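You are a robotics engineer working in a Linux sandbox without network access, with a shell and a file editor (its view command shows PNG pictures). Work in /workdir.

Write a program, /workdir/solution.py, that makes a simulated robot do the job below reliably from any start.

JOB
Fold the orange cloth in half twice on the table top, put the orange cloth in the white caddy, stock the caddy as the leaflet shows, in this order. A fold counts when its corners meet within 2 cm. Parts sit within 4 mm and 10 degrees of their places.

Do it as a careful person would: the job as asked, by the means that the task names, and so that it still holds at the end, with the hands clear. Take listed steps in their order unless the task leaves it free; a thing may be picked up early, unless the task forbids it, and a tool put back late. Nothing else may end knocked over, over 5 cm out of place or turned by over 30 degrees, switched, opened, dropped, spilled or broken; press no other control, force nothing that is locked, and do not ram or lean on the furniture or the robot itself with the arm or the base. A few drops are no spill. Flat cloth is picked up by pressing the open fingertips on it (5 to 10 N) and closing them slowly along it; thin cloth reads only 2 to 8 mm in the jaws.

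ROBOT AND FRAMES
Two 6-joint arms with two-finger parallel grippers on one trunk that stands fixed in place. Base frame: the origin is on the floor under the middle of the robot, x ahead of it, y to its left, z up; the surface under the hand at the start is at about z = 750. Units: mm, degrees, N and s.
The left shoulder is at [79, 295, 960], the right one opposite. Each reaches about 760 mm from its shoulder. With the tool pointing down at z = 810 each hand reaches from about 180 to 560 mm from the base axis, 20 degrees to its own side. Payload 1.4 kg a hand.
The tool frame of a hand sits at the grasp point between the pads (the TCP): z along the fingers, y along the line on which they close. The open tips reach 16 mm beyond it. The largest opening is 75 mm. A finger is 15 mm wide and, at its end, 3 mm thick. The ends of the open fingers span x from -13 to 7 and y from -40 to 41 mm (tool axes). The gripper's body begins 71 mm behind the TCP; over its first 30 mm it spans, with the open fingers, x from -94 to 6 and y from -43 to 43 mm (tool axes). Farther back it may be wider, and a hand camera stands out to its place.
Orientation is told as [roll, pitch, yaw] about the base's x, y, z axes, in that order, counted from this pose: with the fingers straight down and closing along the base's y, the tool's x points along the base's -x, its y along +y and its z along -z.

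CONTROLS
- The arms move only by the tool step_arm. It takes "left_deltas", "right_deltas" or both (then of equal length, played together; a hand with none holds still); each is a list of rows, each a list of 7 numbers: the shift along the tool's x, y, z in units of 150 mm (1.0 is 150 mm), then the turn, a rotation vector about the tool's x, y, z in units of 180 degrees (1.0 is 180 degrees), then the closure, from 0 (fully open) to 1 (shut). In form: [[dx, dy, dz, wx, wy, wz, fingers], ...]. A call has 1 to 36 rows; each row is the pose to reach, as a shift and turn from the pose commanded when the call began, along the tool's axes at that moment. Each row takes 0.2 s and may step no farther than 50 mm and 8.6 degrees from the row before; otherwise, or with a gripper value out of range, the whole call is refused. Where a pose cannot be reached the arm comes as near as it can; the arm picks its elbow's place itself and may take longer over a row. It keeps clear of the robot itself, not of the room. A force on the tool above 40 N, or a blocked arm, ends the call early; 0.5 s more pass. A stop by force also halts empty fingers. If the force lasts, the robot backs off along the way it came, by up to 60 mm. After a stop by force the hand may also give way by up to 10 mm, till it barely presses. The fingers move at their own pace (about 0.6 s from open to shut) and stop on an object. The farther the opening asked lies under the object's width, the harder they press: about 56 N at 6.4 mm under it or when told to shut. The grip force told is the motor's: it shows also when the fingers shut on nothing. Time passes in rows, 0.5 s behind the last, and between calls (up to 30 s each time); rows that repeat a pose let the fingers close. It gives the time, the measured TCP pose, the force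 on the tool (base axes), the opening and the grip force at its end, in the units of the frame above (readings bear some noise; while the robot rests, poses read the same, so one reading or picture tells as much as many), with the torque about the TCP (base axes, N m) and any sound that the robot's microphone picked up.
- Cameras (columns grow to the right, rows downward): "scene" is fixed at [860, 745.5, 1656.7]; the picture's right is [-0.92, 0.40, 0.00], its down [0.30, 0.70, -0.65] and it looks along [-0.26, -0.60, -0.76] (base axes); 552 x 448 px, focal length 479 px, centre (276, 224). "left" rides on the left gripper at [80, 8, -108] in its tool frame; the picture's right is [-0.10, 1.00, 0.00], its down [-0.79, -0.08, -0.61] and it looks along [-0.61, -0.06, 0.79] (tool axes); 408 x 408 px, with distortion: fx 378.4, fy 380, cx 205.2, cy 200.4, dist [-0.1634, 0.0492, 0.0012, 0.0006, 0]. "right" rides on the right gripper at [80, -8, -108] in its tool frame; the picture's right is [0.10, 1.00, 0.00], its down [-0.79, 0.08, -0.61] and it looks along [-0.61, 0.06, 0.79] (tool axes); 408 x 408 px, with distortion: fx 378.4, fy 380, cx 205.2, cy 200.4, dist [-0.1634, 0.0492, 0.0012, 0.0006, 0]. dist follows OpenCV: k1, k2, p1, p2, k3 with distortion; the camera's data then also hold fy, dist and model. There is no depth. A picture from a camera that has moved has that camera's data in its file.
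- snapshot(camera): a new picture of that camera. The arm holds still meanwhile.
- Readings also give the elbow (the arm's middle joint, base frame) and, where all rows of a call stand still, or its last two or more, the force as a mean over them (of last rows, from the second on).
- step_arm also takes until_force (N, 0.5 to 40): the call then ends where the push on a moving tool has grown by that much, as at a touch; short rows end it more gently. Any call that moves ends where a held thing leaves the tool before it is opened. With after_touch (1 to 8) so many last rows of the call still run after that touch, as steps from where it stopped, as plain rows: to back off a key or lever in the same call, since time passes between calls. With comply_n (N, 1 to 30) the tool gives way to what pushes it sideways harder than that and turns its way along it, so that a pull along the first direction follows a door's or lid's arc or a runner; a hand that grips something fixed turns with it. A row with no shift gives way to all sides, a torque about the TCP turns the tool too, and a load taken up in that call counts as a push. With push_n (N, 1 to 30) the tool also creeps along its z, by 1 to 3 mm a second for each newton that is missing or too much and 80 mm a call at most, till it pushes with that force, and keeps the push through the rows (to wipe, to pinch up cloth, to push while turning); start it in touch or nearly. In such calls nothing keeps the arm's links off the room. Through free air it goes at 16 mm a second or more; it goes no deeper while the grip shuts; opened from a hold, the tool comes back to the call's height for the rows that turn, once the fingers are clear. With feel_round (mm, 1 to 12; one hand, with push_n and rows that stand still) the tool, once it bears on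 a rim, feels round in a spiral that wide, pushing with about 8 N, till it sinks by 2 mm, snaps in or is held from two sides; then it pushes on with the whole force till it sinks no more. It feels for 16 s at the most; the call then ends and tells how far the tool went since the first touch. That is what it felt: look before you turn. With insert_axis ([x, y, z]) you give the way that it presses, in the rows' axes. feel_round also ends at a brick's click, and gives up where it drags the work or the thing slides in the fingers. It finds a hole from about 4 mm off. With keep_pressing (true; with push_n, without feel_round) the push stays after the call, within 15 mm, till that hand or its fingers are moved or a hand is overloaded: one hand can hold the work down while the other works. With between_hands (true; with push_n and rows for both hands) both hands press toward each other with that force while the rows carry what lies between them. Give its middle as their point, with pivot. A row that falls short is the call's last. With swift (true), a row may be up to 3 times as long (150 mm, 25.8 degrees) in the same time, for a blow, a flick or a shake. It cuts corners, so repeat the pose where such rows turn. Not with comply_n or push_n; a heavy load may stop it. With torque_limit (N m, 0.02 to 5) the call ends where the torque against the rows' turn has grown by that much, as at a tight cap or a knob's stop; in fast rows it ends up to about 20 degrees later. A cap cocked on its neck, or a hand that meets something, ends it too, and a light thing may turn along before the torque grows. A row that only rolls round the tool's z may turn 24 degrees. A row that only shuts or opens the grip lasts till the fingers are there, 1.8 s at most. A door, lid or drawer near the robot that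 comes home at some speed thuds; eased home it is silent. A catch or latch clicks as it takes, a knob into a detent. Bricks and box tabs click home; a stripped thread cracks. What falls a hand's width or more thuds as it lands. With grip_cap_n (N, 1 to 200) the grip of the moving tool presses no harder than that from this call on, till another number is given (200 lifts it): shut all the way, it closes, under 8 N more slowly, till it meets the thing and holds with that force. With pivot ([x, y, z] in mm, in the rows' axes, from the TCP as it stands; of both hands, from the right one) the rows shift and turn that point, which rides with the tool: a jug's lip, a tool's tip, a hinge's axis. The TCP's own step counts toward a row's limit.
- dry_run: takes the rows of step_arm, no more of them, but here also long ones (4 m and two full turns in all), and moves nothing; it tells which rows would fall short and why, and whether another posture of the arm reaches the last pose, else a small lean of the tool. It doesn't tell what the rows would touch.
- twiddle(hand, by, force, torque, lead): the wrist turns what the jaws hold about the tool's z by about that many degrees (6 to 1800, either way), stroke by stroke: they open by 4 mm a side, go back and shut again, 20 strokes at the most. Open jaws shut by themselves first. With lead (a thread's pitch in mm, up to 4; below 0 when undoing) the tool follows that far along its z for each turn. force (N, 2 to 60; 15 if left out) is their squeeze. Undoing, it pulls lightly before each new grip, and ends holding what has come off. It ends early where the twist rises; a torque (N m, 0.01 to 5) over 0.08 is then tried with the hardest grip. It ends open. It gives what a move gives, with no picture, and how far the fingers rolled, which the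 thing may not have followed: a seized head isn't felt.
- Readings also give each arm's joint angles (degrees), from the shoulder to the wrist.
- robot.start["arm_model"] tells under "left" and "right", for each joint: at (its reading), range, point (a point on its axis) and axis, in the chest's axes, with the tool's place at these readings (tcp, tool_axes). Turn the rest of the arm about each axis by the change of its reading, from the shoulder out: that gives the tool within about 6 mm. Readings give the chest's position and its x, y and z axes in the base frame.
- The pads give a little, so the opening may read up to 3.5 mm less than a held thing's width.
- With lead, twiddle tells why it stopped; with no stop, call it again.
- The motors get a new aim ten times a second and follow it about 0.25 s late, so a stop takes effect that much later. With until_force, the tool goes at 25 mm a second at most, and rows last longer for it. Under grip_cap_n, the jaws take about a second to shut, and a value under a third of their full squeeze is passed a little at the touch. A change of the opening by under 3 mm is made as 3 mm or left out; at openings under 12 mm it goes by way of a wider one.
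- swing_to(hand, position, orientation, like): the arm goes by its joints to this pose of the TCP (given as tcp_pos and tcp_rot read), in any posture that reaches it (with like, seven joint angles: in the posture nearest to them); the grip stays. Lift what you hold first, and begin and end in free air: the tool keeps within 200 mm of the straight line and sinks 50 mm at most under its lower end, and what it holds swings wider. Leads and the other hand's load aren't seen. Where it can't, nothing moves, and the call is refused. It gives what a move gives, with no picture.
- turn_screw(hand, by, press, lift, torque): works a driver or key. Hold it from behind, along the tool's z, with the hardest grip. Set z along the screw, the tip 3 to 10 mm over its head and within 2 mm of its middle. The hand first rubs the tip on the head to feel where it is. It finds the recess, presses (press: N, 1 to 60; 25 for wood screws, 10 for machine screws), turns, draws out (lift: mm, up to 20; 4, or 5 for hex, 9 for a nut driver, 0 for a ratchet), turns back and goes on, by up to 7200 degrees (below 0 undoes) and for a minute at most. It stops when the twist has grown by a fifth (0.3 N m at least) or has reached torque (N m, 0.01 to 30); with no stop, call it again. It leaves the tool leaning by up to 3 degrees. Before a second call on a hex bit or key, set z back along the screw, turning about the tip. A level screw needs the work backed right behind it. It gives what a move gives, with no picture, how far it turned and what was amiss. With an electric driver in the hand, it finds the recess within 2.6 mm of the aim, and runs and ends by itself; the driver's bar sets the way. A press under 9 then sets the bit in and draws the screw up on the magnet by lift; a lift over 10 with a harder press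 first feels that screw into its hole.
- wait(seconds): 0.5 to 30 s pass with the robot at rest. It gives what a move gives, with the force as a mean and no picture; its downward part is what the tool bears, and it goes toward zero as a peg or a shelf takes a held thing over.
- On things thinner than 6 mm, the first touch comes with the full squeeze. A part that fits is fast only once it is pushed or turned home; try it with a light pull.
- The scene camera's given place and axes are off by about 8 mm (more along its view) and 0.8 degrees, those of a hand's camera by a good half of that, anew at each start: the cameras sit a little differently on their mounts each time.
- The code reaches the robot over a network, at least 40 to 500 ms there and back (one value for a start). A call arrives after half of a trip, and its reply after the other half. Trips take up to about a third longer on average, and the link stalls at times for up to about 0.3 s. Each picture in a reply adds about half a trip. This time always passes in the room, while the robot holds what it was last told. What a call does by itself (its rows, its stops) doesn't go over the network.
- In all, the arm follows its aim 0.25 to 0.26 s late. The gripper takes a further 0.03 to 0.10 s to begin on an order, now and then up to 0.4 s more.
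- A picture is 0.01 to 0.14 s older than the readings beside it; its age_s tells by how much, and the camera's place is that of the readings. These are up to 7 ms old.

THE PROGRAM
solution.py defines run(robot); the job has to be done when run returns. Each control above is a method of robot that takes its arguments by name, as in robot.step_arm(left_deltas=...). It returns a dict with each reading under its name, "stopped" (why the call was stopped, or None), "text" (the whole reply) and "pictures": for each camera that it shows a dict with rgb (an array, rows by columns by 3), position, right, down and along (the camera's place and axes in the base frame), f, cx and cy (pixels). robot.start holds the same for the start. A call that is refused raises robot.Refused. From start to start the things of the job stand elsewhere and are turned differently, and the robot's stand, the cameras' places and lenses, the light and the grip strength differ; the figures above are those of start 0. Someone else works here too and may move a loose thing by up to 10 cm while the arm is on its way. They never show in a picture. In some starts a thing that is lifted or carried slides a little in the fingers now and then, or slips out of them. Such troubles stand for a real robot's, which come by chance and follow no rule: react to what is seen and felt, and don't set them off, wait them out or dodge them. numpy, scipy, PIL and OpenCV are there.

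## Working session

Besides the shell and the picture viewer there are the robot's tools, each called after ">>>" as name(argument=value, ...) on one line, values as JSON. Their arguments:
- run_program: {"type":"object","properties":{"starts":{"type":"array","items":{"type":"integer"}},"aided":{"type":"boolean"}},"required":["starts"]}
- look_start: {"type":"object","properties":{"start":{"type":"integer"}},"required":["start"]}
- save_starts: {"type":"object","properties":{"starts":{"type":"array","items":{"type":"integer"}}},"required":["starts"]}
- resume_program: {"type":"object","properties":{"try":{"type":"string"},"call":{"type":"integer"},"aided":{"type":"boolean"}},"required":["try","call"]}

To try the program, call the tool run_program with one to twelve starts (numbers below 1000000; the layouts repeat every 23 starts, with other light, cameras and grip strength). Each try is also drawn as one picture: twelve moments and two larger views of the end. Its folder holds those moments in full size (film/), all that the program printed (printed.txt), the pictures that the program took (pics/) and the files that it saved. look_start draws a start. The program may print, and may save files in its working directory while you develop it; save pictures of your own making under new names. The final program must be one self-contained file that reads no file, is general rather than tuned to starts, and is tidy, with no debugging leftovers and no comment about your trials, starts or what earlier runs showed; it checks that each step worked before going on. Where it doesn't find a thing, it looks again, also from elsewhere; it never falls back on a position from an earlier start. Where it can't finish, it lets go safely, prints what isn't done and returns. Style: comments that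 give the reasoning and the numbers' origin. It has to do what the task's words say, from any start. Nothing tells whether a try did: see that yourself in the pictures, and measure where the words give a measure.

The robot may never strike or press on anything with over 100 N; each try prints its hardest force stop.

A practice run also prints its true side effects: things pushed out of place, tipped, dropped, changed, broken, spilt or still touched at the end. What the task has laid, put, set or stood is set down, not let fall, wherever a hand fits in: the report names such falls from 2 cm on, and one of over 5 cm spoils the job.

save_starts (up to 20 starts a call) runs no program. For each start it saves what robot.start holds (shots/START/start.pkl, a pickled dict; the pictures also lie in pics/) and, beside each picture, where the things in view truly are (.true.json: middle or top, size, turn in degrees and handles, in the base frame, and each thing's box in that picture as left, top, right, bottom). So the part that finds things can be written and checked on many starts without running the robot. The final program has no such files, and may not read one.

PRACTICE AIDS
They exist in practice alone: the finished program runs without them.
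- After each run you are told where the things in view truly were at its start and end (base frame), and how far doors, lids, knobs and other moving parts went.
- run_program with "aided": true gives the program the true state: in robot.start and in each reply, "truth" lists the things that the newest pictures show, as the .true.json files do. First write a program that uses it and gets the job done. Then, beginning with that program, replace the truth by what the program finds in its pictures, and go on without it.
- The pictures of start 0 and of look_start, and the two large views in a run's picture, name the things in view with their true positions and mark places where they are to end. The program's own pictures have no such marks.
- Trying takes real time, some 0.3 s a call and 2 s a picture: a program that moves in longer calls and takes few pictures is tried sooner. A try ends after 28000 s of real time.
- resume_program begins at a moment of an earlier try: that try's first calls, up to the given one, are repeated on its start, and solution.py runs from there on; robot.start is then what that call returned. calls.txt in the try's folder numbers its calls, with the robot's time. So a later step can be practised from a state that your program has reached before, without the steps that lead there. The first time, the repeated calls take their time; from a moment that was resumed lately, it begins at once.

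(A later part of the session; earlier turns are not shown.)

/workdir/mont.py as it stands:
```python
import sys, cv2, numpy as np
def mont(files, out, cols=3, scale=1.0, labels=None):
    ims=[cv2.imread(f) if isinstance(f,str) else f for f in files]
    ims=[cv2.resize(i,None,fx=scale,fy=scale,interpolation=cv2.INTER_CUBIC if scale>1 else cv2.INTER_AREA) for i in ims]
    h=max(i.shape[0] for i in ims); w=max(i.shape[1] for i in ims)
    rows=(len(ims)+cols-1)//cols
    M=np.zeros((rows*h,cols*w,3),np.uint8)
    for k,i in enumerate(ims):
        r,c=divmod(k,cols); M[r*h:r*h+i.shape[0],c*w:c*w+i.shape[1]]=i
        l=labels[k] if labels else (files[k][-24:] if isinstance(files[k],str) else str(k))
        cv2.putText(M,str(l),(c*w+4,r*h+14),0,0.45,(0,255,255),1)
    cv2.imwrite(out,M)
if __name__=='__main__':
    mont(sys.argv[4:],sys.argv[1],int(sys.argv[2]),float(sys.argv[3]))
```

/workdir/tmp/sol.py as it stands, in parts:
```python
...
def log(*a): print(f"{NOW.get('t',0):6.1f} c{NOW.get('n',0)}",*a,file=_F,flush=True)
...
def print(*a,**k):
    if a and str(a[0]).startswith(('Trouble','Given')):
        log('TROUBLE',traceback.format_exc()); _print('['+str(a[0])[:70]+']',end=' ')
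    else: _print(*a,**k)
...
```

```bash
cd /workdir; cat tmp/f4.py; python tmp/f4.py 065; python tmp/f4.py 064
```

```text
import sys,re,glob,numpy as np
np.set_printoptions(suppress=True,linewidth=220,precision=0)
def T(l): return np.array([[float(x) for x in c.split(',')] for c in l.split(' T ')[-1].split()[:4]])
def V(l): return [np.array(x.replace(',',' ').split(),float) for x in re.findall(r'\[([^\[\]()]*)\]',l)]
for fold in (0,1):
  print('fold',fold+1); A=[]
  for d in sorted(sum([glob.glob(f'/workdir/runs/{r}_start*') for r in sys.argv[1:]],[])):
    L=[l.replace('array','') for l in open(d+'/log.txt')]
    fr=[i for i,l in enumerate(L) if 'STATE free' in l]; la=[i for i,l in enumerate(L) if 'STATE laid' in l]
    if len(fr)<=fold: continue
    a,f=la[fold],fr[fold]; sk=max(i for i in range(a) if '## seek' in L[i]); rb=max(i for i in range(sk) if '## rim_below' in L[i])
    sc=max(i for i in range(a) if 'STATE scooped' in L[i]); me=max(i for i in range(sc) if '## measure' in L[i])
    seen=dict(zip(map(int,re.findall(r'(-?1): ',L[sk])),V(L[sk]))); v=V(L[a]); K,P,Q=T(L[rb]),T(L[a]),T(L[f])
    if fold==0:
      out=[]
      for k,(side,top,bot) in enumerate(((-1,0,3),(1,1,2))):
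        tip,hook=v[3*k],v[3*k+1]; e=seen.get(side,np.full(2,np.nan))-K[bot,:2]
        row=np.r_[e,(P-K)[bot,:2],P[top]-tip,hook,(Q-P)[top,:2],(Q[top]-Q[bot])[:2]]; out.append(row)
        print(d[-4:],side,'seen-true',row[:2],'lying moved',row[2:4],'held-tip',row[4:7],'hook',hook,'fell',row[9:11],'off',row[11:],'lying',K[bot,:2],'jaws',v[3*k+2])
      A.append(out)
    else:
      side=-next(iter(seen)) if seen else 1; o=[3,0,1,2] if side==1 else [2,1,0,3]; tip,hook=v[:2]; m=np.array((side,1)); M=T(L[me])
      row=np.r_[(seen.get(-side,np.full(2,np.nan))-K[o[0],:2])*m,(P-K)[o[0],:2]*m,(P[o[3]]-tip)[:2]*m,(P[o[2]]-tip)[:2]*m,hook*m,(Q-P)[o[3],:2]*m,(Q[o[3]]-Q[o[0]])[:2]*m,(M[o[2]]-M[o[3]])[:2]*m]
      print(d[-4:],side,'seen-true',row[:2],'lying moved',row[2:4],'outer-tip',row[4:6],'inner-tip',row[6:8],'hook',row[8:10],'fell',row[10:12],'off',row[12:14],'pre',row[14:],'jaws',v[2]); A.append(row)
  print(np.nanmean(A,0)); print(np.nanstd(A,0))
fold 1
2583 -1 seen-true [ 1. -1.] lying moved [-1.  1.] held-tip [-20.  -5.  11.] hook [-20. -15.] fell [ -2. -10.] off [2. 6.] lying [136.  17.] jaws [ 27. -10.   1.]
2583 1 seen-true [ 1. -2.] lying moved [1. 1.] held-tip [18. -2. 11.] hook [ 23. -11.] fell [  0. -11.] off [ 0. 13.] lying [376.   3.] jaws [ 27. -40.   1.]
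2585 -1 seen-true [-1.  0.] lying moved [-2.  1.] held-tip [-27.  -5.  13.] hook [-25. -13.] fell [ -5. -13.] off [ 0. -1.] lying [158.   5.] jaws [ 27. -10.   1.]
2585 1 seen-true [ 1. -6.] lying moved [3. 1.] held-tip [10. 15. 21.] hook [ 22. -20.] fell [  0. -48.] off [-2. 11.] lying [397.  16.] jaws [-32. -22.   1.]
2586 -1 seen-true [-1. -0.] lying moved [-5.  6.] held-tip [-22.  -5.  12.] hook [-22. -14.] fell [  0. -11.] off [ 4. -1.] lying [151.  21.] jaws [27. -0.  1.]
2586 1 seen-true [ 4. -3.] lying moved [-5. -1.] held-tip [17. -7. 20.] hook [ 23. -15.] fell [  4. -21.] off [10. 11.] lying [390.  20.] jaws [ 27. -30.   1.]
2590 -1 seen-true [-11.  -1.] lying moved [4. 1.] held-tip [-9. -5. 12.] hook [-20. -18.] fell [  3. -18.] off [ 1. -1.] lying [160.  12.] jaws [26. -1.  1.]
2590 1 seen-true [-8. -3.] lying moved [-2. -2.] held-tip [32. -8. 20.] hook [ 25. -14.] fell [  5. -14.] off [ 2. -1.] lying [400.  17.] jaws [ 27. -30.   1.]
2591 -1 seen-true [-7. -0.] lying moved [-3.  8.] held-tip [-16.  -5.  12.] hook [-21. -16.] fell [  0. -15.] off [ 3. -1.] lying [156.  17.] jaws [27.  0.  1.]
2591 1 seen-true [ -7. -21.] lying moved [-2.  0.] held-tip [30. -4. 13.] hook [ 26. -12.] fell [  3. -17.] off [ -1. -10.] lying [396.  24.] jaws [ 27. -31.   1.]
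2596 -1 seen-true [ -7. -10.] lying moved [-2.  4.] held-tip [-12.  -9.  16.] hook [-22. -18.] fell [ -3. -14.] off [  5. -12.] lying [150.  18.] jaws [27.  1.  1.]
2596 1 seen-true [-7. -2.] lying moved [-1.  2.] held-tip [20. -3. 12.] hook [ 25. -12.] fell [ 12. -15.] off [-3.  1.] lying [391.  23.] jaws [ 28. -40.   1.]
2597 -1 seen-true [-3. -0.] lying moved [-2.  2.] held-tip [-17. -10.  16.] hook [-25. -12.] fell [ -2. -11.] off [ 7. -7.] lying [169.   8.] jaws [26.  0.  1.]
2597 1 seen-true [-1. -6.] lying moved [0. 0.] held-tip [20. -6. 22.] hook [ 26. -17.] fell [ 13. -13.] off [3. 3.] lying [407.  31.] jaws [ 27. -40.   1.]
[[ -4.  -2.  -2.   3. -17.  -6.  13. -22. -15.  -1. -13.   3.  -2.]
 [ -2.  -6.  -1.   0.  21.  -2.  17.  24. -14.   5. -20.   1.   4.]]
[[ 4.  3.  3.  3.  5.  2.  2.  2.  2.  2.  3.  2.  5.]
 [ 5.  6.  2.  1.  7.  7.  4.  1.  3.  5. 12.  4.  8.]]
fold 2
2583 1 seen-true [6. 0.] lying moved [0. 0.] outer-tip [-48.  -6.] inner-tip [-41.  -2.] hook [ 41. -18.] fell [5. 0.] off [ 2. 12.] pre [-2. 12.] jaws [68. 18.  1.]
2585 1 seen-true [1. 0.] lying moved [-2. -4.] outer-tip [-32. -16.] inner-tip [-22. -19.] hook [ 22. -20.] fell [ 3. -2.] off [-7.  7.] pre [-1.  9.] jaws [70. 18.  1.]
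2586 1 seen-true [3. 1.] lying moved [-2. -3.] outer-tip [-16.  -9.] inner-tip [-16.  -6.] hook [ 22. -15.] fell [ 3. -2.] off [13.  6.] pre [ 8. 12.] jaws [69. 14.  1.]
2590 1 seen-true [-9. -2.] lying moved [ 0. -4.] outer-tip [-15. -15.] inner-tip [ -7. -27.] hook [ 22. -18.] fell [-3.  1.] off [-2.  2.] pre [ 2. -1.] jaws [70. 16.  1.]
2591 1 seen-true [-6. -1.] lying moved [-2. -4.] outer-tip [-19.  -3.] inner-tip [-10. -25.] hook [ 22. -16.] fell [ 2. -3.] off [ 3. 11.] pre [ -1. -10.] jaws [70. 19.  1.]
2596 1 seen-true [ -2. -10.] lying moved [0. 0.] outer-tip [-14.  -8.] inner-tip [-12. -37.] hook [24. -9.] fell [  5. -32.] off [  4. -33.] pre [4. 6.] jaws [61. 42.  1.]
2597 1 seen-true [ 0. -4.] lying moved [0. 0.] outer-tip [-20. -13.] inner-tip [-18. -20.] hook [ 26. -18.] fell [-6. -7.] off [-9.  8.] pre [5. 4.] jaws [56. 43.  1.]
[ -1.  -2.  -1.  -2. -23. -10. -18. -19.  26. -16.   1.  -6.   1.   2.   2.   5.]
[ 5.  4.  1.  2. 11.  5. 11. 11.  6.  3.  4. 11.  7. 15.  3.  7.]
fold 1
2555 -1 seen-true [-1. -1.] lying moved [0. 0.] held-tip [-18.  -7.  14.] hook [-21. -15.] fell [  0. -11.] off [4. 2.] lying [154.  19.] jaws [26.  0.  1.]
2555 1 seen-true [-0. -3.] lying moved [-2.  1.] held-tip [ 21. -12.  13.] hook [ 24. -18.] fell [  5. -13.] off [3. 9.] lying [394.  21.] jaws [ 42. -29.   1.]
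2557 -1 seen-true [-8. -1.] lying moved [-1. -1.] held-tip [-12.  -3.  13.] hook [-24. -10.] fell [ -4. -11.] off [4. 0.] lying [147.   6.] jaws [22. 11.  1.]
2557 1 seen-true [-4.  2.] lying moved [0. 0.] held-tip [25. -4. 10.] hook [ 22. -11.] fell [ 5. -6.] off [5. 9.] lying [386.  -5.] jaws [ 32. -11.   1.]
2559 -1 seen-true [-1.  6.] lying moved [4. 3.] held-tip [-15.  -5.   9.] hook [-19. -12.] fell [ -2. -11.] off [-1.  4.] lying [155.  -1.] jaws [26. 30. -1.]
2559 1 seen-true [5. 4.] lying moved [-2.  2.] held-tip [13. -9. 13.] hook [ 23. -15.] fell [ 4. -9.] off [1. 8.] lying [395.   9.] jaws [ 26. -10.   1.]
2560 -1 seen-true [ 2. -1.] lying moved [-2.  3.] held-tip [-23.  -6.  15.] hook [-21. -16.] fell [ -1. -13.] off [ 1. -1.] lying [143.  16.] jaws [ 26. -10.   1.]
2560 1 seen-true [ 1. -4.] lying moved [-4. -2.] held-tip [14. -8. 14.] hook [ 20. -17.] fell [  5. -15.] off [1. 4.] lying [384.  14.] jaws [ 28. -40.   1.]
2565 -1 seen-true [-5. -1.] lying moved [0. 0.] held-tip [-16.  -6.  15.] hook [-22. -17.] fell [ -3. -10.] off [-5. 17.] lying [146.  14.] jaws [26. -0.  1.]
2565 1 seen-true [-6. -3.] lying moved [-1. -1.] held-tip [28.  0.  6.] hook [ 24. -10.] fell [  0. -11.] off [-9.  2.] lying [387.   0.] jaws [ 27. -30.   1.]
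2566 -1 seen-true [-2.  0.] lying moved [-3.  3.] held-tip [-17.  -6.  12.] hook [-22. -12.] fell [  1. -14.] off [ 4. -4.] lying [180.  -3.] jaws [27. -0.  1.]
2566 1 seen-true [ 2. -3.] lying moved [0. 1.] held-tip [ 11. -11.  30.] hook [ 25. -16.] fell [ 20. -20.] off [-1.  0.] lying [415.  38.] jaws [ 27. -40.   1.]
2569 -1 seen-true [-0. -9.] lying moved [0. 0.] held-tip [-20. -10.  13.] hook [-20. -19.] fell [-1. -8.] off [-1. -2.] lying [149.  14.] jaws [39.  2.  1.]
2569 1 seen-true [-0. -1.] lying moved [0. 1.] held-tip [19. -5. 17.] hook [ 24. -16.] fell [ 10. -16.] off [-2. -3.] lying [390.  15.] jaws [ 18. -21.   1.]
2574 -1 seen-true [ 1. -0.] lying moved [-1.  1.] held-tip [-17.  -7.  17.] hook [-23. -14.] fell [ -4. -12.] off [4. 1.] lying [158.  12.] jaws [26. -0.  1.]
2574 1 seen-true [ 2. -4.] lying moved [0. 2.] held-tip [16. -5. 15.] hook [ 27. -17.] fell [ 11. -11.] off [-4.  3.] lying [398.  31.] jaws [ 27. -41.   1.]
[[ -2.  -1.  -0.   1. -17.  -6.  13. -22. -14.  -2. -11.   1.   2.]
 [ -0.  -2.  -1.   0.  19.  -7.  15.  24. -15.   8. -13.  -1.   4.]]
[[3. 4. 2. 2. 3. 2. 2. 2. 3. 2. 2. 3. 6.]
 [3. 3. 1. 1. 6. 4. 7. 2. 3. 6. 4. 4. 4.]]
fold 2
2555 1 seen-true [ 2. -1.] lying moved [-1. -1.] outer-tip [-21.  -9.] inner-tip [-18. -11.] hook [ 20. -14.] fell [ 5. -7.] off [ 8. -5.] pre [2. 9.] jaws [70. 17.  1.]
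2557 1 seen-true [-2. -0.] lying moved [-1. -2.] outer-tip [-32.  -4.] inner-tip [-29.  -8.] hook [ 38. -18.] fell [ 3. -8.] off [6. 3.] pre [ 5. 10.] jaws [70. 28.  1.]
2559 1 seen-true [0. 3.] lying moved [ 4. -8.] outer-tip [-28. -10.] inner-tip [-22. -13.] hook [ 23. -19.] fell [0. 0.] off [-7.  1.] pre [1. 8.] jaws [49. 15.  1.]
2560 1 seen-true [6. 2.] lying moved [-1. -3.] outer-tip [-30.  -8.] inner-tip [-24. -13.] hook [ 21. -11.] fell [ 3. -2.] off [3. 0.] pre [0. 2.] jaws [69. 14.  1.]
2565 -1 seen-true [6. 2.] lying moved [ -1. -20.] outer-tip [-25. -12.] inner-tip [-27.  -6.] hook [ 24. -17.] fell [  4. -13.] off [ 9. -4.] pre [ 4. 16.] jaws [ 41. -16.  -1.]
2566 1 seen-true [ 2. -6.] lying moved [-1.  0.] outer-tip [-21. -10.] inner-tip [-16. -21.] hook [ 25. -14.] fell [  8. -10.] off [ 16. -19.] pre [ 1. -1.] jaws [68. 43.  1.]
2569 1 seen-true [ 2. -2.] lying moved [-1. -8.] outer-tip [-46.  -2.] inner-tip [-38. -20.] hook [ 39. -22.] fell [-1. -2.] off [-5. 11.] pre [-2. -2.] jaws [60. 15.  1.]
2574 1 seen-true [ 4. -2.] lying moved [0. 0.] outer-tip [-25.  -9.] inner-tip [-14. -20.] hook [ 24. -15.] fell [  8. -10.] off [ 12. -15.] pre [-1.  4.] jaws [68. 42.  1.]
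[  2.  -1.  -0.  -5. -28.  -8. -24. -14.  27. -16.   4.  -6.   5.  -4.   1.   6.]
[3. 3. 2. 6. 8. 3. 7. 5. 7. 3. 3. 4. 7. 9. 2. 6.]
```

```bash
cd /workdir; for d in runs/06[0-5]_start*; do s=${d##*start}; echo "$(basename $d | cut -c1-3) $s L$((s%23)) $(grep -a '@@ F1\|@@ F2\|@@ in\|@@ back' $d/log.txt | sed 's/.*@@ //; s/back \[[^]]*\]/end/' | tr '\n' ' ')"; done; cat tmp/fa.txt tmp/fb.txt | sed 's/\[[0-9, ]*\]//g' | cut -c1-250
```

```text
060 2490 L6 
061 2530 L0 F1 1 [1, 16] F2 1 [1, 29, 9, 22, 22, 8] in 1 [4, 18, 14, 8, 7, 11] 
061 2531 L1 F1 1 [4, 8] F2 1 [4, 2, 7, 3, 6, 3] in 1 [4, 8, 8, 5, 9, 8] 
061 2534 L4 F1 1 [11, 18] F2 1 [9, 8, 27, 11, 19, 19] in 1 [6, 22, 26, 5, 9, 21] 
061 2536 L6 F1 1 [5, 2] F2 1 [5, 16, 14, 8, 4, 9] in 1 [4, 11, 17, 7, 9, 13] 
061 2543 L13 F1 1 [1, 4] F2 1 [7, 3, 24, 18, 25, 17] in 1 [9, 5, 25, 24, 20, 29] 
061 2546 L16 F1 1 [13, 9] F2 1 [12, 12, 16, 8, 4, 6] in 1 [18, 9, 10, 17, 1, 8] 
061 2550 L20 F1 1 [1, 21] F2 0 [2, 4, 33, 31, 29, 35] 
061 2551 L21 F1 1 [7, 7] F2 1 [13, 7, 9, 21, 11, 15] in 1 [20, 6, 7, 25, 6, 22] 
062 2534 L4 
063 2530 L0 
064 2555 L2 F1 1 [4, 9] F2 1 [4, 4, 4, 9, 7, 5] in 1 [3, 14, 6, 15, 18, 3] end [1, 15, 4, 16, 17, 3] 
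064 2557 L4 F1 1 [4, 10] F2 1 [2, 4, 2, 7, 6, 4] in 1 [3, 12, 3, 12, 14, 0] end [2, 16, 2, 17, 18, 1] 
064 2559 L6 F1 1 [4, 8] F2 1 [5, 8, 11, 7, 7, 7] in 1 [11, 6, 8, 13, 4, 10] end [12, 6, 9, 10, 2, 10] 
064 2560 L7 F1 1 [1, 4] F2 1 [1, 8, 9, 3, 1, 10] in 1 [7, 7, 11, 9, 16, 6] end [7, 8, 10, 9, 16, 5] 
064 2565 L12 F1 1 [17, 9] F2 1 [10, 6, 4, 9, 3, 8] in 1 [17, 6, 8, 7, 14, 12] end [21, 8, 9, 8, 17, 14] 
064 2566 L13 F1 1 [6, 1] F2 1 [6, 9, 24, 25, 19, 30] in 1 [3, 7, 27, 31, 30, 29] end [4, 7, 26, 29, 28, 28] 
064 2569 L16 F1 1 [2, 3] F2 1 [4, 21, 7, 12, 15, 10] in 1 [0, 17, 11, 8, 8, 11] end [1, 17, 10, 8, 8, 11] 
064 2574 L21 F1 1 [4, 5] F2 1 [1, 7, 25, 19, 19, 25] in 1 [13, 5, 27, 19, 31, 15] end [13, 6, 27, 20, 32, 14] 
065 2583 L7 F1 1 [7, 13] F2 1 [6, 3, 5, 12, 6, 12] in 1 [23, 17, 6, 11, 14, 23] end [23, 16, 5, 11, 13, 24] 
065 2585 L9 F1 1 [1, 11] F2 1 [1, 10, 1, 10, 10, 0] in 1 [11, 2, 6, 16, 7, 13] end [12, 2, 6, 16, 7, 14] 
065 2586 L10 F1 1 [4, 15] F2 1 [5, 9, 12, 14, 12, 10] in 1 [4, 19, 11, 11, 14, 14] end [4, 22, 11, 16, 18, 14] 
065 2587 L11 
065 2590 L14 F1 1 [2, 2] F2 1 [3, 16, 11, 3, 6, 13] in 1 [1, 8, 13, 5, 4, 14] end [1, 8, 13, 5, 5, 13] 
065 2591 L15 F1 1 [3, 10] F2 1 [0, 24, 14, 12, 12, 14] in 1 [4, 11, 13, 5, 10, 11] end [5, 11, 13, 6, 12, 11] 
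065 2596 L20 F1 1 [13, 3] F2 0 [10, 6, 24, 33, 23, 34] 
065 2597 L21 F1 1 [10, 4] F2 1 [5, 7, 18, 12, 16, 16] in 1 [5, 14, 24, 12, 11, 22] end [4, 15, 24, 12, 11, 22] 
```

```bash
cd /workdir; for s in 064_start2566 064_start2574 065_start2596 065_start2597 064_start2555; do echo == $s; python - <<EOF
L=open('runs/$s/log.txt').read().split('\n')
la=[i for i,l in enumerate(L) if 'STATE laid' in l][1]
pt=max(i for i in range(la) if '## plan_turn' in L[i]); print(L[pt][:170])
sk=max(i for i in range(la) if '## rim_below' in L[i])
for l in L[sk:la+8]:
    if any(k in l for k in ('go ','STATE','## ','contrive')): print(l[:200])
EOF
done;  cat tmp/fa.txt tmp/fb.txt | sed 's/\[[0-9, ]*\]//g' | cut -c1-250
```

```text
== 064_start2566
 210.7 c94 ## plan_turn 22.0 37.3 1 left [ 30. -40.  -1.] [70. 42.  1.] 2.1s
 239.4 c104 ## rim_below 641 T 137,-5,9 151,28,84 145,35,73 135,1,3 0.0s
 239.4 c104 ## seek {-1: array([137. ,  -4.6])} 0.1s
 243.9 c105   go l 17 [163.3   1.1  32.3] e [-1.6 -1.3  0.3] [-0.9  1.6 -0.3] F [ 0.2 -0.7  1. ] gap 4.6  
 245.0 c106   go l 2 [162.7   1.6  31.8] e [-1.1 -0.7 -0.2] [-0.6  1.1 -0.4] F [ 0.2 -1.   1.3] gap 4.6  
 245.0 c107 STATE laid [(([162.7,   1.6,  31.8]), ([ 24.9, -13.5]), ([68.3, 42.7,  1. ]))] 34 T 136,-5,9 147,-19,40 142,-8,38 134,1,3
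 249.4 c108   go l 15 [163.2 -28.5  95.2] e [-0.7 -1.3 -1. ] [-0.4 -0.1 -0.2] F [ 0.3  1.2 -1.9] gap 52.1  
 249.4 c109 STATE free 35 T 136,-5,9 147,-26,11 150,-18,18 134,1,3
 249.4 c109 ## lay {-1: array([137. ,  -4.6])} 0.1s
 253.0 c110   go l 13 [216.3 -15.1 189.5] e [ 2.7  1.8 -0.6] [-0.2 -0.9 -0.3] F [1.6 0.  0.8] gap 74.9  
== 064_start2574
 250.1 c118 ## plan_turn 22.0 36.2 1 left [ 30. -40.  -1.] [70. 42.  1.] 2.1s
 277.6 c129 ## rim_below 697 T 132,-4,9 150,30,84 139,37,73 129,-4,3 0.0s
 277.6 c129 ## seek {-1: array([133.1,  -6.4])} 0.1s
 281.7 c130   go l 17 [159.4  -1.   33.4] e [-3.4 -2.5  1.3] [-1.4  1.8 -0.2] F [ 0.6 -1.7 -0.7] gap 4.2  
 282.7 c131   go l 2 [158.    0.1  31.4] e [-2.4 -1.1 -0.6] [-0.2  0.8 -0.3] F [-0.5 -1.2  0.2] gap 4.2  
 282.7 c132 STATE laid [(([158. ,   0.1,  31.4]), ([ 23.6, -15. ]), ([68.5, 42.4,  1. ]))] 41 T 130,-3,9 144,-20,42 133,-9,40 129,-4,3
 286.8 c133   go l 15 [158.2 -31.2  96.2] e [-1.8 -1.   0.5] [-0.1 -0.  -0.5] F [ 0.2  1.  -0.3] gap 52.0  
 286.8 c134 STATE free 42 T 130,-3,9 141,-26,8 141,-19,16 129,-4,3
 286.8 c134 ## lay {-1: array([133.1,  -6.4])} 0.1s
 290.3 c135   go l 13 [200.2 -46.5 177.4] e [1.4 4.  1.7] [ 1.  -0.7 -0.4] F [0.9 1.1 1.2] gap 75.0  
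== 065_start2596
 404.0 c198 ## plan_turn 22.0 39.0 1 left [ 30. -40.  -1.] [70. 42.  1.] 2.0s
 436.2 c209 ## rim_below 566 T 140,-3,9 152,15,95 150,35,72 138,7,3 0.0s
 436.2 c209 ## seek {-1: array([136.4,  -3.3])} 0.1s
 436.2 c209   contrive {'l': (([150.,  16.,  32.]), ([-6., -0.,  1.]), 0.0)}
 440.1 c210   go l 16 [150.8  14.4  32.1] e [-1.6 -0.9  0.1] [-0.4  1.4 -0.1] F [ 0.7 -2.   0.3] gap 7.6  
 440.1 c210   contrive {'l': (([150.,  16.,  32.]), ([-6., -0.,  1.]), 0.0)}
 441.1 c211   go l 2 [150.5  13.6  32.5] e [-2.4 -0.7  0.5] [-0.3  1.  -0.2] F [ 0.3 -2.   1.5] gap 7.6  
 441.1 c212 STATE laid [(([150.5,  13.6,  32.5]), ([24.3, -9.1]), ([60.8, 41.6,  0.9]))] 59 T 139,-3,9 139,-23,48 137,6,43 138,7,3
 445.0 c213   go l 15 [151.8 -17.4  97.9] e [-1.7 -0.3 -1. ] [ 0.1  0.2 -0.3] F [ 0.3  1.7 -0.8] gap 55.8  
 445.0 c214 STATE free 60 T 139,-3,6 136,-27,0 142,-26,9 138,7,3
 445.0 c214 ## lay {-1: array([136.4,  -3.3])} 0.2s
 449.9 c215   go l 20 [204.7 -57.8 273.2] e [-1.6  0.2  2.2] [ 0.2 -0.1 -0.3] F [1.9 0.1 1. ] gap 74.9  
== 065_start2597
 299.5 c143 ## plan_turn 22.0 36.8 1 left [ 30. -40.  -1.] [65. 42.  1.] 2.1s
 326.1 c154 ## rim_below 779 T 135,1,9 152,53,87 150,59,80 133,6,3 0.0s
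 326.1 c154 ## seek {-1: array([133.1,   1.6])} 0.1s
 326.1 c154   contrive {'l': (([148.,  26.,  32.]), ([-6., -0.,  1.]), 0.0)}
 329.9 c155   go l 15 [146.6  36.1  39.1] e [9.9 1.4 7. ] [-2.4  3.5  0.5] F [ 0.8 -2.4  0.3] gap 4.3  
 329.9 c155   contrive {'l': (([148.,  26.,  32.]), ([-6., -0.,  1.]), 0.0)}
 331.4 c156   go l 4 [150.5  34.1  38.7] e [ 7.9 -2.3  6.5] [-3.   3.6  0.5] F [-0.1  0.2  1.3] gap 4.3  
 331.4 c157 STATE laid [(([150.5,  34.1,  38.7]), ([ 25.7, -18.4]), ([56.3, 42.8,  1. ]))] 48 T 134,1,9 132,14,50 130,21,48 133,6,3
 335.4 c158   go l 14 [158.    5.7  99. ] e [ 2.7 -5.5 -3.7] [-1.5  0.8 -0.3] F [ 1.2  0.8 -0.3] gap 52.2  
 335.4 c159 STATE free 49 T 134,1,9 118,10,9 124,14,17 133,6,3
 335.4 c159 ## lay {-1: array([133.1,   1.6])} 0.1s
 340.3 c160   go l 20 [203.7 -53.  264. ] e [ 4.1  1.5 -8.3] [-0.9  1.5 -1.3] F [ 1.  -0.2  0.3] gap 74.9  
== 064_start2555
 249.9 c111 ## plan_turn 22.0 17.7 1 left [ 40. -10.  -1.] [70.  16.8  1. ] 2.0s
 281.6 c121 ## rim_below 324 T 140,-4,10 144,37,73 141,40,72 136,-5,3 0.0s
 281.6 c121 ## seek {-1: array([137.5,  -5.8])} 0.1s
 286.2 c122   go l 17 [158.3   2.   17. ] e [-0.3 -0.3 -2.8] [0.9 0.4 0.1] F [0.6 0.3 0.5] gap 5.2  
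 287.5 c123   go l 2 [158.6   1.7  17.8] e [-0.7 -0.2 -2. ] [0.4 0.3 0.2] F [-1.3 -0.5  0.8] gap 5.2  
 287.5 c124 STATE laid [(([158.6,   1.7,  17.8]), ([ 20.5, -13.9]), ([69.5, 16.6,  1. ]))] 36 T 139,-5,9 141,-9,22 138,-7,24 135,-6,3
 292.2 c125   go l 15 [161.8 -31.   74.5] e [-3.3  0.1 -6.7] [-0.4  1.1 -0. ] F [-0.9 -0.8 -0.9] gap 53.3  
 292.2 c126 STATE free 37 T 139,-8,9 139,-12,14 143,-14,19 135,-9,3
 292.2 c126 ## lay {-1: array([137.5,  -5.8])} 0.1s
 296.4 c127   go l 15 [224.6 -17.5 194.6] e [-1.6 -0.9 -4.1] [0.  1.  0.1] F [ 0.9  0.3 -0.7] gap 75.1  
```

```bash
cd /workdir; sleep 100; cat tmp/fa.txt tmp/fb.txt | sed 's/\[[0-9, ]*\]//g' | cut -c1-250; pgrep -af fake.py
```

```text
(no output)
```

```bash
cd /workdir; ls -la tmp/fa.txt tmp/fb.txt; sleep 45; cat tmp/fa.txt tmp/fb.txt | sed 's/\[[0-9, ]*\]//g' | cut -c1-250; ps aux | grep -a fake | head; nproc
```

```text
-rw-r--r-- 1 agent agent 0 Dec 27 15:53 tmp/fa.txt
-rw-r--r-- 1 agent agent 0 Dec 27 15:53 tmp/fb.txt
agent    22315  0.0  0.0   4320  2700 ?        S    15:57   0:00 grep -a fake
2
```

```bash
cd /workdir; kill 22000; cat > fakeall.sh <<'EOF'
#!/bin/bash
# every layout in its own process, two at a time
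echo "$@" | tr ' ' '\n' | xargs -P2 -I{} sh -c 'python fake.py {} 2>&1 | sed "s/\[[0-9, ]*\]//g" | tr "\n" " " | cut -c1-420'
EOF
chmod +x fakeall.sh; time ./fakeall.sh $(seq 0 22)
```

```text
found 14| clear 36| s 2.7 2.7 s 5.4 s 10.8 in 0  244| drawn 268| spr 296| ref 343| wat 395| fun 421| bru 470| back [-0.  0.  0.]  499| The job is done. 1 time 501 cpu 13.1 
found 13| clear 38| s 2.7 2.7 s 5.4 s 10.8 in 0  261| drawn 284| spr 312| ref 360| wat 414| fun 449| bru 497| back [ 0. -0. -0.]  520| The job is done. 0 time 523 cpu 13.8 
found 13| clear 13| s 2.7 2.7 s 5.4 s 10.8 in 0  233| drawn 257| spr 301| ref 335| wat 369| fun 401| bru 430| back [-0.  0.  0.]  453| The job is done. 2 time 456 cpu 13.2 
found 12| clear 12| s 2.7 2.7 s 5.4 s 10.8 in 0  224| drawn 248| spr 298| ref 326| wat 375| fun 429| bru 457| back [-0.  0.  0.]  485| The job is done. 3 time 488 cpu 14.0 
found 12| clear 66| s 2.7 2.7 s 5.4 s 10.8 in 0  291| drawn 315| spr 343| ref 370| wat 397| fun 425| bru 452| back [-0.  0. -0.]  475| The job is done. 5 time 482 cpu 15.8 
found 13| clear 67| s 2.7 2.7 s 5.4 s 10.8 in 0  277| drawn 300| spr 346| ref 394| wat 449| fun 497| bru 525| back [-0.  0. -0.]  554| The job is done. 4 time 557 cpu 19.2 
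found 14| clear 41| s 2.7 2.7 s 5.4 s 10.8 in 0  248| drawn 272| spr 301| ref 324| wat 350| fun 383| bru 408| back [-0. -0.  0.]  437| The job is done. 6 time 441 cpu 13.1 
found 12| clear 35| s 2.7 2.7 s 5.4 s 10.8 in 0  254| drawn 337| spr 386| ref 413| wat 440| fun 486| bru 516| back [ 0. -0.  0.]  539| The job is done. 7 time 546 cpu 20.3 
found 14| clear 14| s 2.7 2.7 s 5.4 s 10.8 in 0  223| drawn 247| spr 294| ref 342| wat 394| fun 444| bru 473| back [-0. -0.  0.]  502| The job is done. 8 time 505 cpu 12.2 
found 14| clear 14| s 2.7 2.7 s 5.4 s 10.8 in 0  226| drawn 303| spr 336| ref 364| wat 397| fun 447| bru 476| back [-0.  0.  0.]  504| The job is done. 9 time 508 cpu 18.4 
found 13| clear 39| s 2.7 2.7 s 5.4 s 10.8 in 0  262| drawn 341| spr 392| ref 420| wat 464| fun 494| bru 527| back [-0.  0.  0.]  551| The job is done. 10 time 554 cpu 20.7 
found 13| clear 13| s 2.7 2.7 s 5.4 s 10.8 in 0  233| drawn 258| spr 284| ref 315| wat 361| fun 394| bru 422| back [-0. -0.  0.]  445| The job is done. 12 time 448 cpu 12.6 
found 14| clear 35| s 2.7 2.7 s 5.4 s 10.8 in 0  245| drawn 329| spr 356| ref 388| wat 419| fun 450| bru 484| back [ 0. -0. -0.]  512| The job is done. 11 time 515 cpu 18.8 
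found 14| clear 42| s 2.7 2.7 s 5.4 s 10.8 in 0  275| drawn 299| spr 326| ref 353| wat 382| fun 409| bru 437| back [-0.  0.  0.]  461| The job is done. 13 time 467 cpu 13.5 
found 13| clear 44| s 2.7 2.7 s 5.4 s 10.8 in 0  268| drawn 352| spr 378| ref 411| wat 463| fun 494| bru 547| back [-0. -0.  0.]  569| The job is done. 14 time 572 cpu 20.6 
found 15| clear 70| s 2.7 2.7 s 5.4 s 10.8 in 0  285| drawn 310| spr 356| ref 402| wat 451| fun 499| bru 532| back [-0.  0.  0.]  561| The job is done. 16 time 566 cpu 13.0 
found 14| clear 40| s 2.7 2.7 s 5.4 s 10.8 in 0  252| drawn 378| spr 409| ref 458| wat 485| fun 535| bru 588| back [-0. -0.  0.]  612| The job is done. 15 time 615 cpu 26.5 
found 14| clear 37| s 2.7 2.7 s 5.4 s 10.8 in 0  243| drawn 267| spr 298| ref 324| wat 351| fun 379| bru 405| back [0. 0. 0.]  431| The job is done. 17 time 435 cpu 11.6 
found 13| clear 59| s 2.7 2.7 s 5.4 s 10.8 in 0  269| drawn 291| spr 320| ref 368| wat 417| fun 473| bru 500| back [-0.  0.  0.]  530| The job is done. 18 time 533 cpu 13.3 
found 12| clear 36| s 2.7 2.7 s 5.4 s 10.8 in 0  241| drawn 265| spr 312| ref 360| wat 414| fun 462| bru 490| back [-0.  0. -0.]  518| The job is done. 19 time 521 cpu 13.2 
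found 14| clear 70| s 2.7 2.7 s 5.4 s 10.8 in 0  303| drawn 325| spr 354| ref 382| wat 431| fun 459| bru 487| back [-0.  0. -0.]  511| The job is done. 20 time 516 cpu 14.0 
found 14| clear 41| s 2.7 2.7 s 5.4 s 10.8 in 0  279| drawn 333| spr 361| ref 389| wat 437| fun 462| bru 490| back [-0.  0.  0.]  513| The job is done. 21 time 516 cpu 14.4 
found 13| clear 40| s 2.7 2.7 s 5.4 s 10.8 in 0  248| drawn 272| spr 300| ref 327| wat 374| fun 424| bru 451| back [-0.  0.  0.]  479| The job is done. 22 time 482 cpu 13.0 
real	3m12.378s
user	5m51.284s
sys	0m20.017s
```

```bash
cd /workdir; cat > tmp/f6.py <<'EOF'
import sys,re,glob,numpy as np
np.set_printoptions(suppress=True,linewidth=250,precision=0)
def T(l): return np.array([[float(x) for x in c.split(',')] for c in l.split(' T ')[-1].split()[:4]])
def V(l): return [np.array(x.replace(',',' ').split(),float) for x in re.findall(r'\[([^\[\]()]*)\]',l)]
def f(v): return '%3d,%3d'%(v[0],v[1])
rows=[]
for d in sorted(sum([glob.glob(f'/workdir/runs/{r}_start*') for r in sys.argv[1:]],[])):
    L=[l.replace('array','') for l in open(d+'/log.txt')]
    fr=[i for i,l in enumerate(L) if 'STATE free' in l and ' T ' in l]; la=[i for i,l in enumerate(L) if 'STATE laid' in l and ' T ' in l]
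    if len(fr)<3: continue
    sc=[max(i for i in range(a) if 'STATE scooped' in L[i]) for a in la]
    me=[max(i for i in range(s) if '## measure' in L[i]) for s in sc]
    pt=[l for l in L if '## plan_turn' in l][-1].split(); side=int(pt[6])
    o=[3,0,1,2] if side==1 else [2,1,0,3]; m=np.array((side,1))
    st=[fr[0],me[1],sc[1],la[1],fr[1],me[2],sc[2],la[2],fr[2]]
    C=np.array([T(L[i])[o,:2]*m for i in st])
    rows.append((d[-4:],int(d[-4:])%23,side,C,[V(L[la[k]])[2] for k in (1,2)],[re.findall(r"\), ([\d.]+), \(",L[s-2].replace('np.float64','')) for s in sc]))
for name,a,b in (('bottom-2nd',0,1),('3rd-2nd',2,1),('top-3rd',3,2)):
    print(name,'        F1free  meas    scoop   laid    F2free  meas    scoop   laid    in')
    for s,l,side,C,j,g in rows: print('   ',s,'L%-2d'%l,'%2d'%side,' '.join(f(v) for v in C[:,a]-C[:,b]),j[0][:2],j[1])
    A=np.array([r[3][:,a]-r[3][:,b] for r in rows]); print('    mean       ',' '.join(f(v.round()) for v in A.mean(0))); print('    std        ',' '.join(f(v.round()) for v in A.std(0)))
EOF
python tmp/f6.py 061 064 065
```

```text
bottom-2nd         F1free  meas    scoop   laid    F2free  meas    scoop   laid    in
    2530 L0   1   0,  1   2,  0   2,  0   1,  0   2,  0   1,  0   4, -4   4, -3   4, -1 [69. 18.] [ 61. -20.   1.]
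    2531 L1   1   1, -3   0, -4   0, -4   0, -4   0, -4   0, -5   3, -7   3, -6   1, -5 [70. 17.] [ 61. -29.   1.]
    2534 L4   1 -12,  0 -10, -1 -11, -1  -9,  0  -9,  1  -8,  1  -6, -5  -3, -4  -6,  2 [69. 27.] [ 62. -10.   1.]
    2536 L6   1   1, -5   2, -5   2, -5   2, -4   3, -4   2, -5   5, -5   6, -5   2, -3 [40. 18.] [60. -0. -1.]
    2543 L13 -1  -4, -1  -3,  1  -3,  0  -3,  1  -3,  1  -3,  0  -2,  2  -2,  3   0, -5 [ 30. -42.] [ 52. -40.  -1.]
    2546 L16  1  -1,-12  -1,-13  -1,-13  -2,-12  -2,-12  -2,-12  -2,-10  -2,-10   2,-18 [50. 17.] [ 61. -10.   1.]
    2551 L21 -1  -6,  4  -7,  4  -7,  4  -7,  6  -6,  3  -5,  2  -5,  4  -7,  8  -5, -3 [ 30. -42.] [ 43. -38.  -1.]
    2555 L2   1  -4, -2  -5, -1  -4, -1  -4, -1  -4, -1  -4,  0  -1,-10  -1, -5   0, -3 [70. 17.] [ 61. -20.   1.]
    2557 L4   1  -4,  0  -4, -1  -3,  0  -3,  0  -2,  1  -2,  0  -3, -4  -1, -4   0, -2 [70. 28.] [ 61. -10.   1.]
    2559 L6   1   1, -4   1, -5   1, -5   1, -4   1, -5   1, -5   3, -6   3, -4   4,-10 [49. 15.] [60. -0. -1.]
    2560 L7   1  -1,  1  -1,  0  -1,  0   0, -1  -1,  0  -2,  0   2, -6   5, -7   5, -5 [69. 14.] [ 61. -29.   1.]
    2565 L12 -1  -9, -2  -8, -2  -8, -2  -9, -2  -6, -3  -6, -3  -3, -2   6, -3   5, -4 [ 41. -16.] [ 62. -10.   1.]
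    2566 L13  1  -4,  4  -3,  6  -3,  6  -2,  6  -2,  6  -2,  6   1,  0   4,  1   1,  3 [68. 43.] [62. 10.  1.]
    2569 L16  1   1,  2   0,  3   1,  4   0,  3   0,  3   1,  3   2,  0   1,  2   0,  0 [60. 15.] [ 61. -10.   1.]
    2574 L21  1  -4, -1  -4,  0  -4,  0  -1, -1  -1, -1  -1, -1   0, -5   3,-10   4,-12 [68. 42.] [62. -0.  1.]
    2583 L7   1  -2, -6  -3, -5  -3, -5  -2, -6  -3, -6  -3, -7   1,-10  12,  2  20,-11 [68. 18.] [ 62. -29.   1.]
    2585 L9   1   0,  1   0,  1   0,  0   0,  0   1,  1   0,  0   2, -2  16, -4  10, -5 [70. 18.] [ 61. -30.   1.]
    2586 L10  1  -4,  1  -4,  3  -4,  3  -4,  3  -5,  3  -4,  3  -1, -4   4, -3   2, -4 [69. 14.] [ 62. -19.   1.]
    2590 L14  1  -1,  1  -1,  2  -2,  2  -2,  2  -2,  2  -2,  2   2, -3   2,  1   1,  1 [70. 16.] [ 62. -19.   1.]
    2591 L15  1  -3,  1  -2,  0  -2,  1   0,  0   0,  0   0,  0   1, -2   6, -1   4, -2 [70. 19.] [ 61. -20.   1.]
    2597 L21  1  -7,  7  -6,  8  -6,  8  -1,  5  -1,  5  -1,  5   3,  0   1,  4  -1,  5 [56. 43.] [ 61. -10.   1.]
    mean         -3, -1  -3,  0  -3,  0  -2,  0  -2,  0  -2, -1   0, -4   3, -2   3, -4
    std           3,  4   3,  4   3,  4   3,  4   3,  4   2,  4   3,  4   5,  4   5,  5
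3rd-2nd         F1free  meas    scoop   laid    F2free  meas    scoop   laid    in
    2530 L0   1 235,-36 241,-15 239,-10   7, -6   8, -6   4, -6   5, -6   4, -7   8,-11 [69. 18.] [ 61. -20.   1.]
    2531 L1   1 244,-15 246,-12 244,-10   2, -5  -1, -7  -3, -7  -6, -4  -6, -5  -6, -5 [70. 17.] [ 61. -29.   1.]
    2534 L4   1 239, 13 242, -3 242,  3 -19, 13 -23, 14 -21, 17 -24, 11 -22, 10 -22, 15 [69. 27.] [ 62. -10.   1.]
    2536 L6   1 242, -9 242,-19 242,-16   5, -1   6,-13   5,-13   0,-13   1,-18   5,-16 [40. 18.] [60. -0. -1.]
    2543 L13 -1 238,-21 241,-16 240,-12  -1, -4  -4,-24  -3,-25  -4,-18  -4,-24   1,-25 [ 30. -42.] [ 52. -40.  -1.]
    2546 L16  1 239,-10 240,-18 241,-10   6, -9   3,-16   3,-16   1,-11   2,-12   0,-10 [50. 17.] [ 61. -10.   1.]
    2551 L21 -1 239,  3 239,  1 240, -2  -2,  2  -4, -8  -3, -8  -4, -5  -3, -6  -1, -7 [ 30. -42.] [ 43. -38.  -1.]
    2555 L2   1 237,  2 238, -5 243, -6   2, -4   0, -4   0, -3   0, -2   0, -5  -2, -6 [70. 17.] [ 61. -20.   1.]
    2557 L4   1 242, -2 244, -7 244, -1   4,  7   2,  1   2,  1  -1,  1   0, -1   0, -2 [70. 28.] [ 61. -10.   1.]
    2559 L6   1 240, 14 241,-10 239, -4   0, -7  -3,-11  -3,-11  -6,-10  -6,-12  -5, -6 [49. 15.] [60. -0. -1.]
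    2560 L7   1 245, -7 241, -6 242, -4   5, -4   6, -8   5, -7   5, -4   4, -7   3,-11 [69. 14.] [ 61. -29.   1.]
    2565 L12 -1 240, 33 240,  3 241, -2  -5, 12  -4,  0  -4,  0  -8,  2  -8,  0  -8,  0 [ 41. -16.] [ 62. -10.   1.]
    2566 L13  1 237, 38 241,-10 238, -9  11,-14  11,-21  11,-21   9,-13  10,-19  14,-23 [68. 43.] [62. 10.  1.]
    2569 L16  1 245,  7 245,-13 243,  3   4, -2   2, -7   1, -6  -2, -5  -2, -7  -1,-11 [60. 15.] [ 61. -10.   1.]
    2574 L21  1 236, 19 239, -9 235,-11  14,-17  11,-23  11,-23   9,-15   9,-22  13,-24 [68. 42.] [62. -0.  1.]
    2583 L7   1 238,-13 240,-10 238, -9   2, 10   2,  5   3,  4   4,  7   4,  5   4,  5 [68. 18.] [ 62. -29.   1.]
    2585 L9   1 233,  8 240, -8 240, -7   3,  1   1,  1   0,  1  -2,  0  -3, -3  -4, -5 [70. 18.] [ 61. -30.   1.]
    2586 L10  1 243, -6 243,  6 243,  8   6, 13   0, 12   2, 12   2, 13   1, 12  -1, 11 [69. 14.] [ 62. -19.   1.]
    2590 L14  1 241,  4 240,-13 237, -9   7, -9   2,-11   2,-11  -1, -7   1,-11  -1,-12 [70. 16.] [ 62. -19.   1.]
    2591 L15  1 240,-13 242,-20 240,-17   9, -8   7,-12   7,-12   5,-11   5,-11   3,-13 [70. 19.] [ 61. -20.   1.]
    2597 L21  1 237, 28 242,-12 238, -8  -2, 13 -16,  9 -19, 10 -22,  6 -23,  6 -23,  6 [56. 43.] [ 61. -10.   1.]
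    mean        240,  2 241, -9 240, -6   3, -1   0, -6   0, -6  -2, -4  -2, -7  -1, -7
    std           3, 18   2,  7   2,  6   7,  9   8, 10   8, 11   8,  8   8, 10   9, 10
top-3rd         F1free  meas    scoop   laid    F2free  meas    scoop   laid    in
    2530 L0   1  10, 13   7, 10   9, 10 -10, 27 -12, 27  -9, 26  -5, 19  -5, 19  -5, 18 [69. 18.] [ 61. -20.   1.]
    2531 L1   1   0, -7  -1, -8  -1, -4  -7,  3  -2,  2   0,  2   6,  1   5, -2   7, -5 [70. 17.] [ 61. -29.   1.]
    2534 L4   1  -6,-17  -8,-17 -11, -6   3, -5   7, -5   8, -7   8, -6   9, -8  13,-17 [69. 27.] [ 62. -10.   1.]
    2536 L6   1  -2, -1  -2, -2  -1,  1  -6,  7 -10, 12 -11, 13  -8, 13  -7,  9  -8,  8 [40. 18.] [60. -0. -1.]
    2543 L13 -1   1,  0   0,  0  -1,  0  -8,  8   0,  7   1,  8   1,  5   2,  3   9, -2 [ 30. -42.] [ 52. -40.  -1.]
    2546 L16  1   1, -8   1, -9   0, -2  -7,  5  -3, 12  -3, 12  -1, 11  -2, 10  -1,  9 [50. 17.] [ 61. -10.   1.]
    2551 L21 -1  -4, -6  -4, -6  -5, -2  -3,  4  12, -5  13, -3  17, -4  17, -8  20, -4 [ 30. -42.] [ 43. -38.  -1.]
    2555 L2   1  -3, -9  -2, -9  -5, -4  -3,  2   4, -2   6, -3   5, -3   5, -7  10,-10 [70. 17.] [ 61. -20.   1.]
    2557 L4   1  -5, -9  -5,-10  -6, -3  -3,  5   2,  3   3,  2   7,  0   7, -2   9, -8 [70. 28.] [ 61. -10.   1.]
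    2559 L6   1  -1, -8  -1, -8  -1, -3  -5,  3  -3,  7  -3,  7  -3,  8  -3,  7   1,  6 [49. 15.] [60. -0. -1.]
    2560 L7   1  -1, -4   0, -2   0, -1  -6,  5  -4,  8   1,  5   3,  3   1,  0   7, -2 [69. 14.] [ 61. -29.   1.]
    2565 L12 -1  -5,-17  -4,-16  -6, -8   2, -5   7, -7   8, -8  10, -4  10, -8  13,-11 [ 41. -16.] [ 62. -10.   1.]
    2566 L13  1   1,  0  -1,  1  -1,  4  -5, 11   3,  8   3,  8   5,  3   4,  1   7,  2 [68. 43.] [62. 10.  1.]
    2569 L16  1   2,  3   2,  2   1,  4  -8, 18  -7, 21  -6, 21  -6, 17  -7, 17  -5, 17 [60. 15.] [ 61. -10.   1.]
    2574 L21  1   4, -3   1, -4   3,  1 -11, 11   0,  7   0,  7   1,  2   1, -1   5, -1 [68. 42.] [62. -0.  1.]
    2583 L7   1   0,-13   2,-12   1, -6  -7, -4  -3,  1  -1,  0   2, -4   5,-11   5,-16 [68. 18.] [ 62. -29.   1.]
    2585 L9   1   2,-11   1, -9   2, -3  -9,  3  -7,  7  -9,  7  -5,  5  -5,  4  -2,  1 [70. 18.] [ 61. -30.   1.]
    2586 L10  1 -10,-11  -8,-12  -8, -3   0, -3   8, -3   9, -5  12, -8  10,-11  15,-13 [69. 14.] [ 62. -19.   1.]
    2590 L14  1  -2,  1  -2,  1  -1,  0  -8, 12  -6, 15  -6, 15  -4, 12  -5, 12   0,  8 [70. 16.] [ 62. -19.   1.]
    2591 L15  1   1, 10   1, 10   3, 10  -9, 22  -4, 23  -4, 23   1, 17   2, 13   6,  9 [70. 19.] [ 61. -20.   1.]
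    2597 L21  1  -3, -3  -5, -4  -6,  0  -2,  7   6,  4   8,  1  11, -2  11, -5  12, -7 [56. 43.] [ 61. -10.   1.]
    mean         -1, -5  -1, -5  -2, -1  -5,  6  -1,  7   0,  6   3,  4   3,  2   6, -1
    std           4,  8   3,  7   4,  5   4,  8   6,  9   6,  9   7,  8   6,  9   7, 10
```

```bash
cd /workdir; cat show.py tmp/lg.py; for s in 065_start2591 065_start2596 064_start2569; do echo == $s; python - <<EOF
L=open('runs/$s/log.txt').read().split('\n')
la=[i for i,l in enumerate(L) if 'STATE laid' in l][0]
sc=max(i for i in range(la) if 'STATE scooped' in L[i])
for l in L[sc:la+1]:
    if any(k in l for k in ('corner','STATE','## ','PIC')): print(l[:160])
EOF
done
```

```text
import sys; sys.path.insert(0,'/workdir/tmp')
from lg import *
# show.py cols scale run i,j,k [run i,j,k ...]
cols,scale=int(sys.argv[1]),float(sys.argv[2]); ims=[];lb=[]
for run,idx in zip(sys.argv[3::2],sys.argv[4::2]):
    L=pickle.load(open(f'runs/{run}/log.pkl','rb'))['pics']
    for i in map(int,idx.split(',')):
        im=L[i]['view']['rgb'][:,:,::-1]; s=L[i]['view']['side']
        ims.append(im[:340] if s!='scene' else im[60:400,100:508]); lb.append(f'{run[9:]}:{i}{s[0]}')
mont(ims,'tmp/a.png',cols,scale,lb)
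import sys,pickle,glob,os,time; sys.path.insert(0,'/workdir/tmp'); sys.path.insert(0,'/workdir')
from lib import *
from mont import mont
np.set_printoptions(suppress=True,precision=1,linewidth=220)
def load(d):
    D=pickle.load(open((d if '/' in d else '/workdir/runs/'+d)+'/log.pkl','rb'))
    for e in D['pics']:
        v=View.__new__(View); vars(v).update(e['view']); v.tone=np.sqrt(v.rgb.astype(np.float32)+4); v.clear=np.ones(v.rgb.shape[:2],np.float32)
        if v.side!='scene':
            v.first=v.pose; hide_hand(v,D['mounts'][v.side],v.gap)
        e['view']=v
    return D
def final(D,v):
    v.pose=compose(flawed(v.side,v.q,D['x'][:18] if v.side=='left' else D['x'][18:36]),D['mounts'][v.side]); return v
def bgr(v): return v.rgb[:,:,::-1].copy()
def find(truth,name,key='centre'): return next((t for t in truth or () if t['name']==name and key in t),None)
def dots(im,sp,c=(0,255,0),k=1):
    for p in np.reshape(sp,(-1,2)): cv2.circle(im,(int((p[0]+.5)*k),int((p[1]+.5)*k)),0 if k==1 else 1,c,-1)
    return im
== 065_start2591
 133.2 c64 STATE scooped 19 T 148,-12,14 393,-10,23 390,225,3 149,223,3
 146.0 c69 PIC 20 left g
 146.0 c69 ## rim_below 237 T 148,87,90 390,84,93 396,24,9 156,17,3 0.0s
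 146.0 c70 PIC 21 right g
 146.0 c70 ## rim_below 67 T 148,87,90 390,84,93 396,24,9 156,17,3 0.0s
 146.0 c70 corner (-1,) [148.6  16.7]
 146.0 c70 corner (1,) None
 146.0 c70 ## seek {-1: array([148.6,  16.7]), 1: array([389.2,   3.2])} 0.1s
 151.0 c73 PIC 22 left let_go
 151.0 c73 STATE laid [(([171.6,  39.2,  10. ]), ([-20.7, -16. ]), ([27.3,  0.5,  1. ])), (([363.2,  27.1,  15.3]), ([ 25.7, -11.8]), ([ 27.1, -31.3,   1. ]))] 
== 065_start2596
 156.0 c80 STATE scooped 22 T 148,-10,24 384,-7,23 386,225,3 145,217,3
 168.3 c85 PIC 23 left g
 168.3 c85 ## rim_below 161 T 146,84,90 382,83,100 391,23,9 150,18,3 0.0s
 168.3 c86 PIC 24 right g
 168.3 c86 ## rim_below 193 T 146,84,90 382,83,100 391,23,9 150,18,3 0.0s
 168.3 c86 corner (-1,) None
 168.3 c86 corner (1,) [383.6  21.1]
 168.3 c86 ## seek {1: array([383.6,  21.1]), -1: array([142.9,   7.6])} 0.2s
 173.1 c89 PIC 25 left let_go
 173.1 c89 STATE laid [(([167.4,  32.6,  13. ]), ([-21.6, -18. ]), ([27. ,  0.8,  1. ])), (([357.4,  43.4,  15.5]), ([ 24.7, -12.2]), ([ 27.5, -40.3,   1. ]))] 
== 064_start2569
 216.0 c97 STATE scooped 25 T 146,-8,26 387,-10,26 391,222,3 153,228,3
 229.4 c102 PIC 26 left g
 229.4 c102 ## rim_below 166 T 145,83,90 387,88,89 390,15,9 149,14,3 0.0s
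 229.4 c103 PIC 27 right g
 229.4 c103 ## rim_below 355 T 145,83,90 387,88,89 390,15,9 149,14,3 0.0s
 229.4 c103 corner (-1,) None
 229.4 c103 corner (1,) [389.6  13.7]
 229.4 c103 ## seek {1: array([389.6,  13.7]), -1: array([148.8,   4.7])} 0.2s
 234.9 c106 PIC 28 left let_go
 234.9 c106 STATE laid [(([167.6,  24.7,  13.1]), ([-20.2, -18.8]), ([38.8,  1.6,  1. ])), (([363. ,  34.7,  12.3]), ([ 24.5, -15.6]), ([ 18.5, -21.4,   1. ]))]
```

```bash
cd /workdir; python show.py 3 1.2 065_start2591 20,21 065_start2596 23,24 064_start2569 26,27
```

```text
(no output)
```

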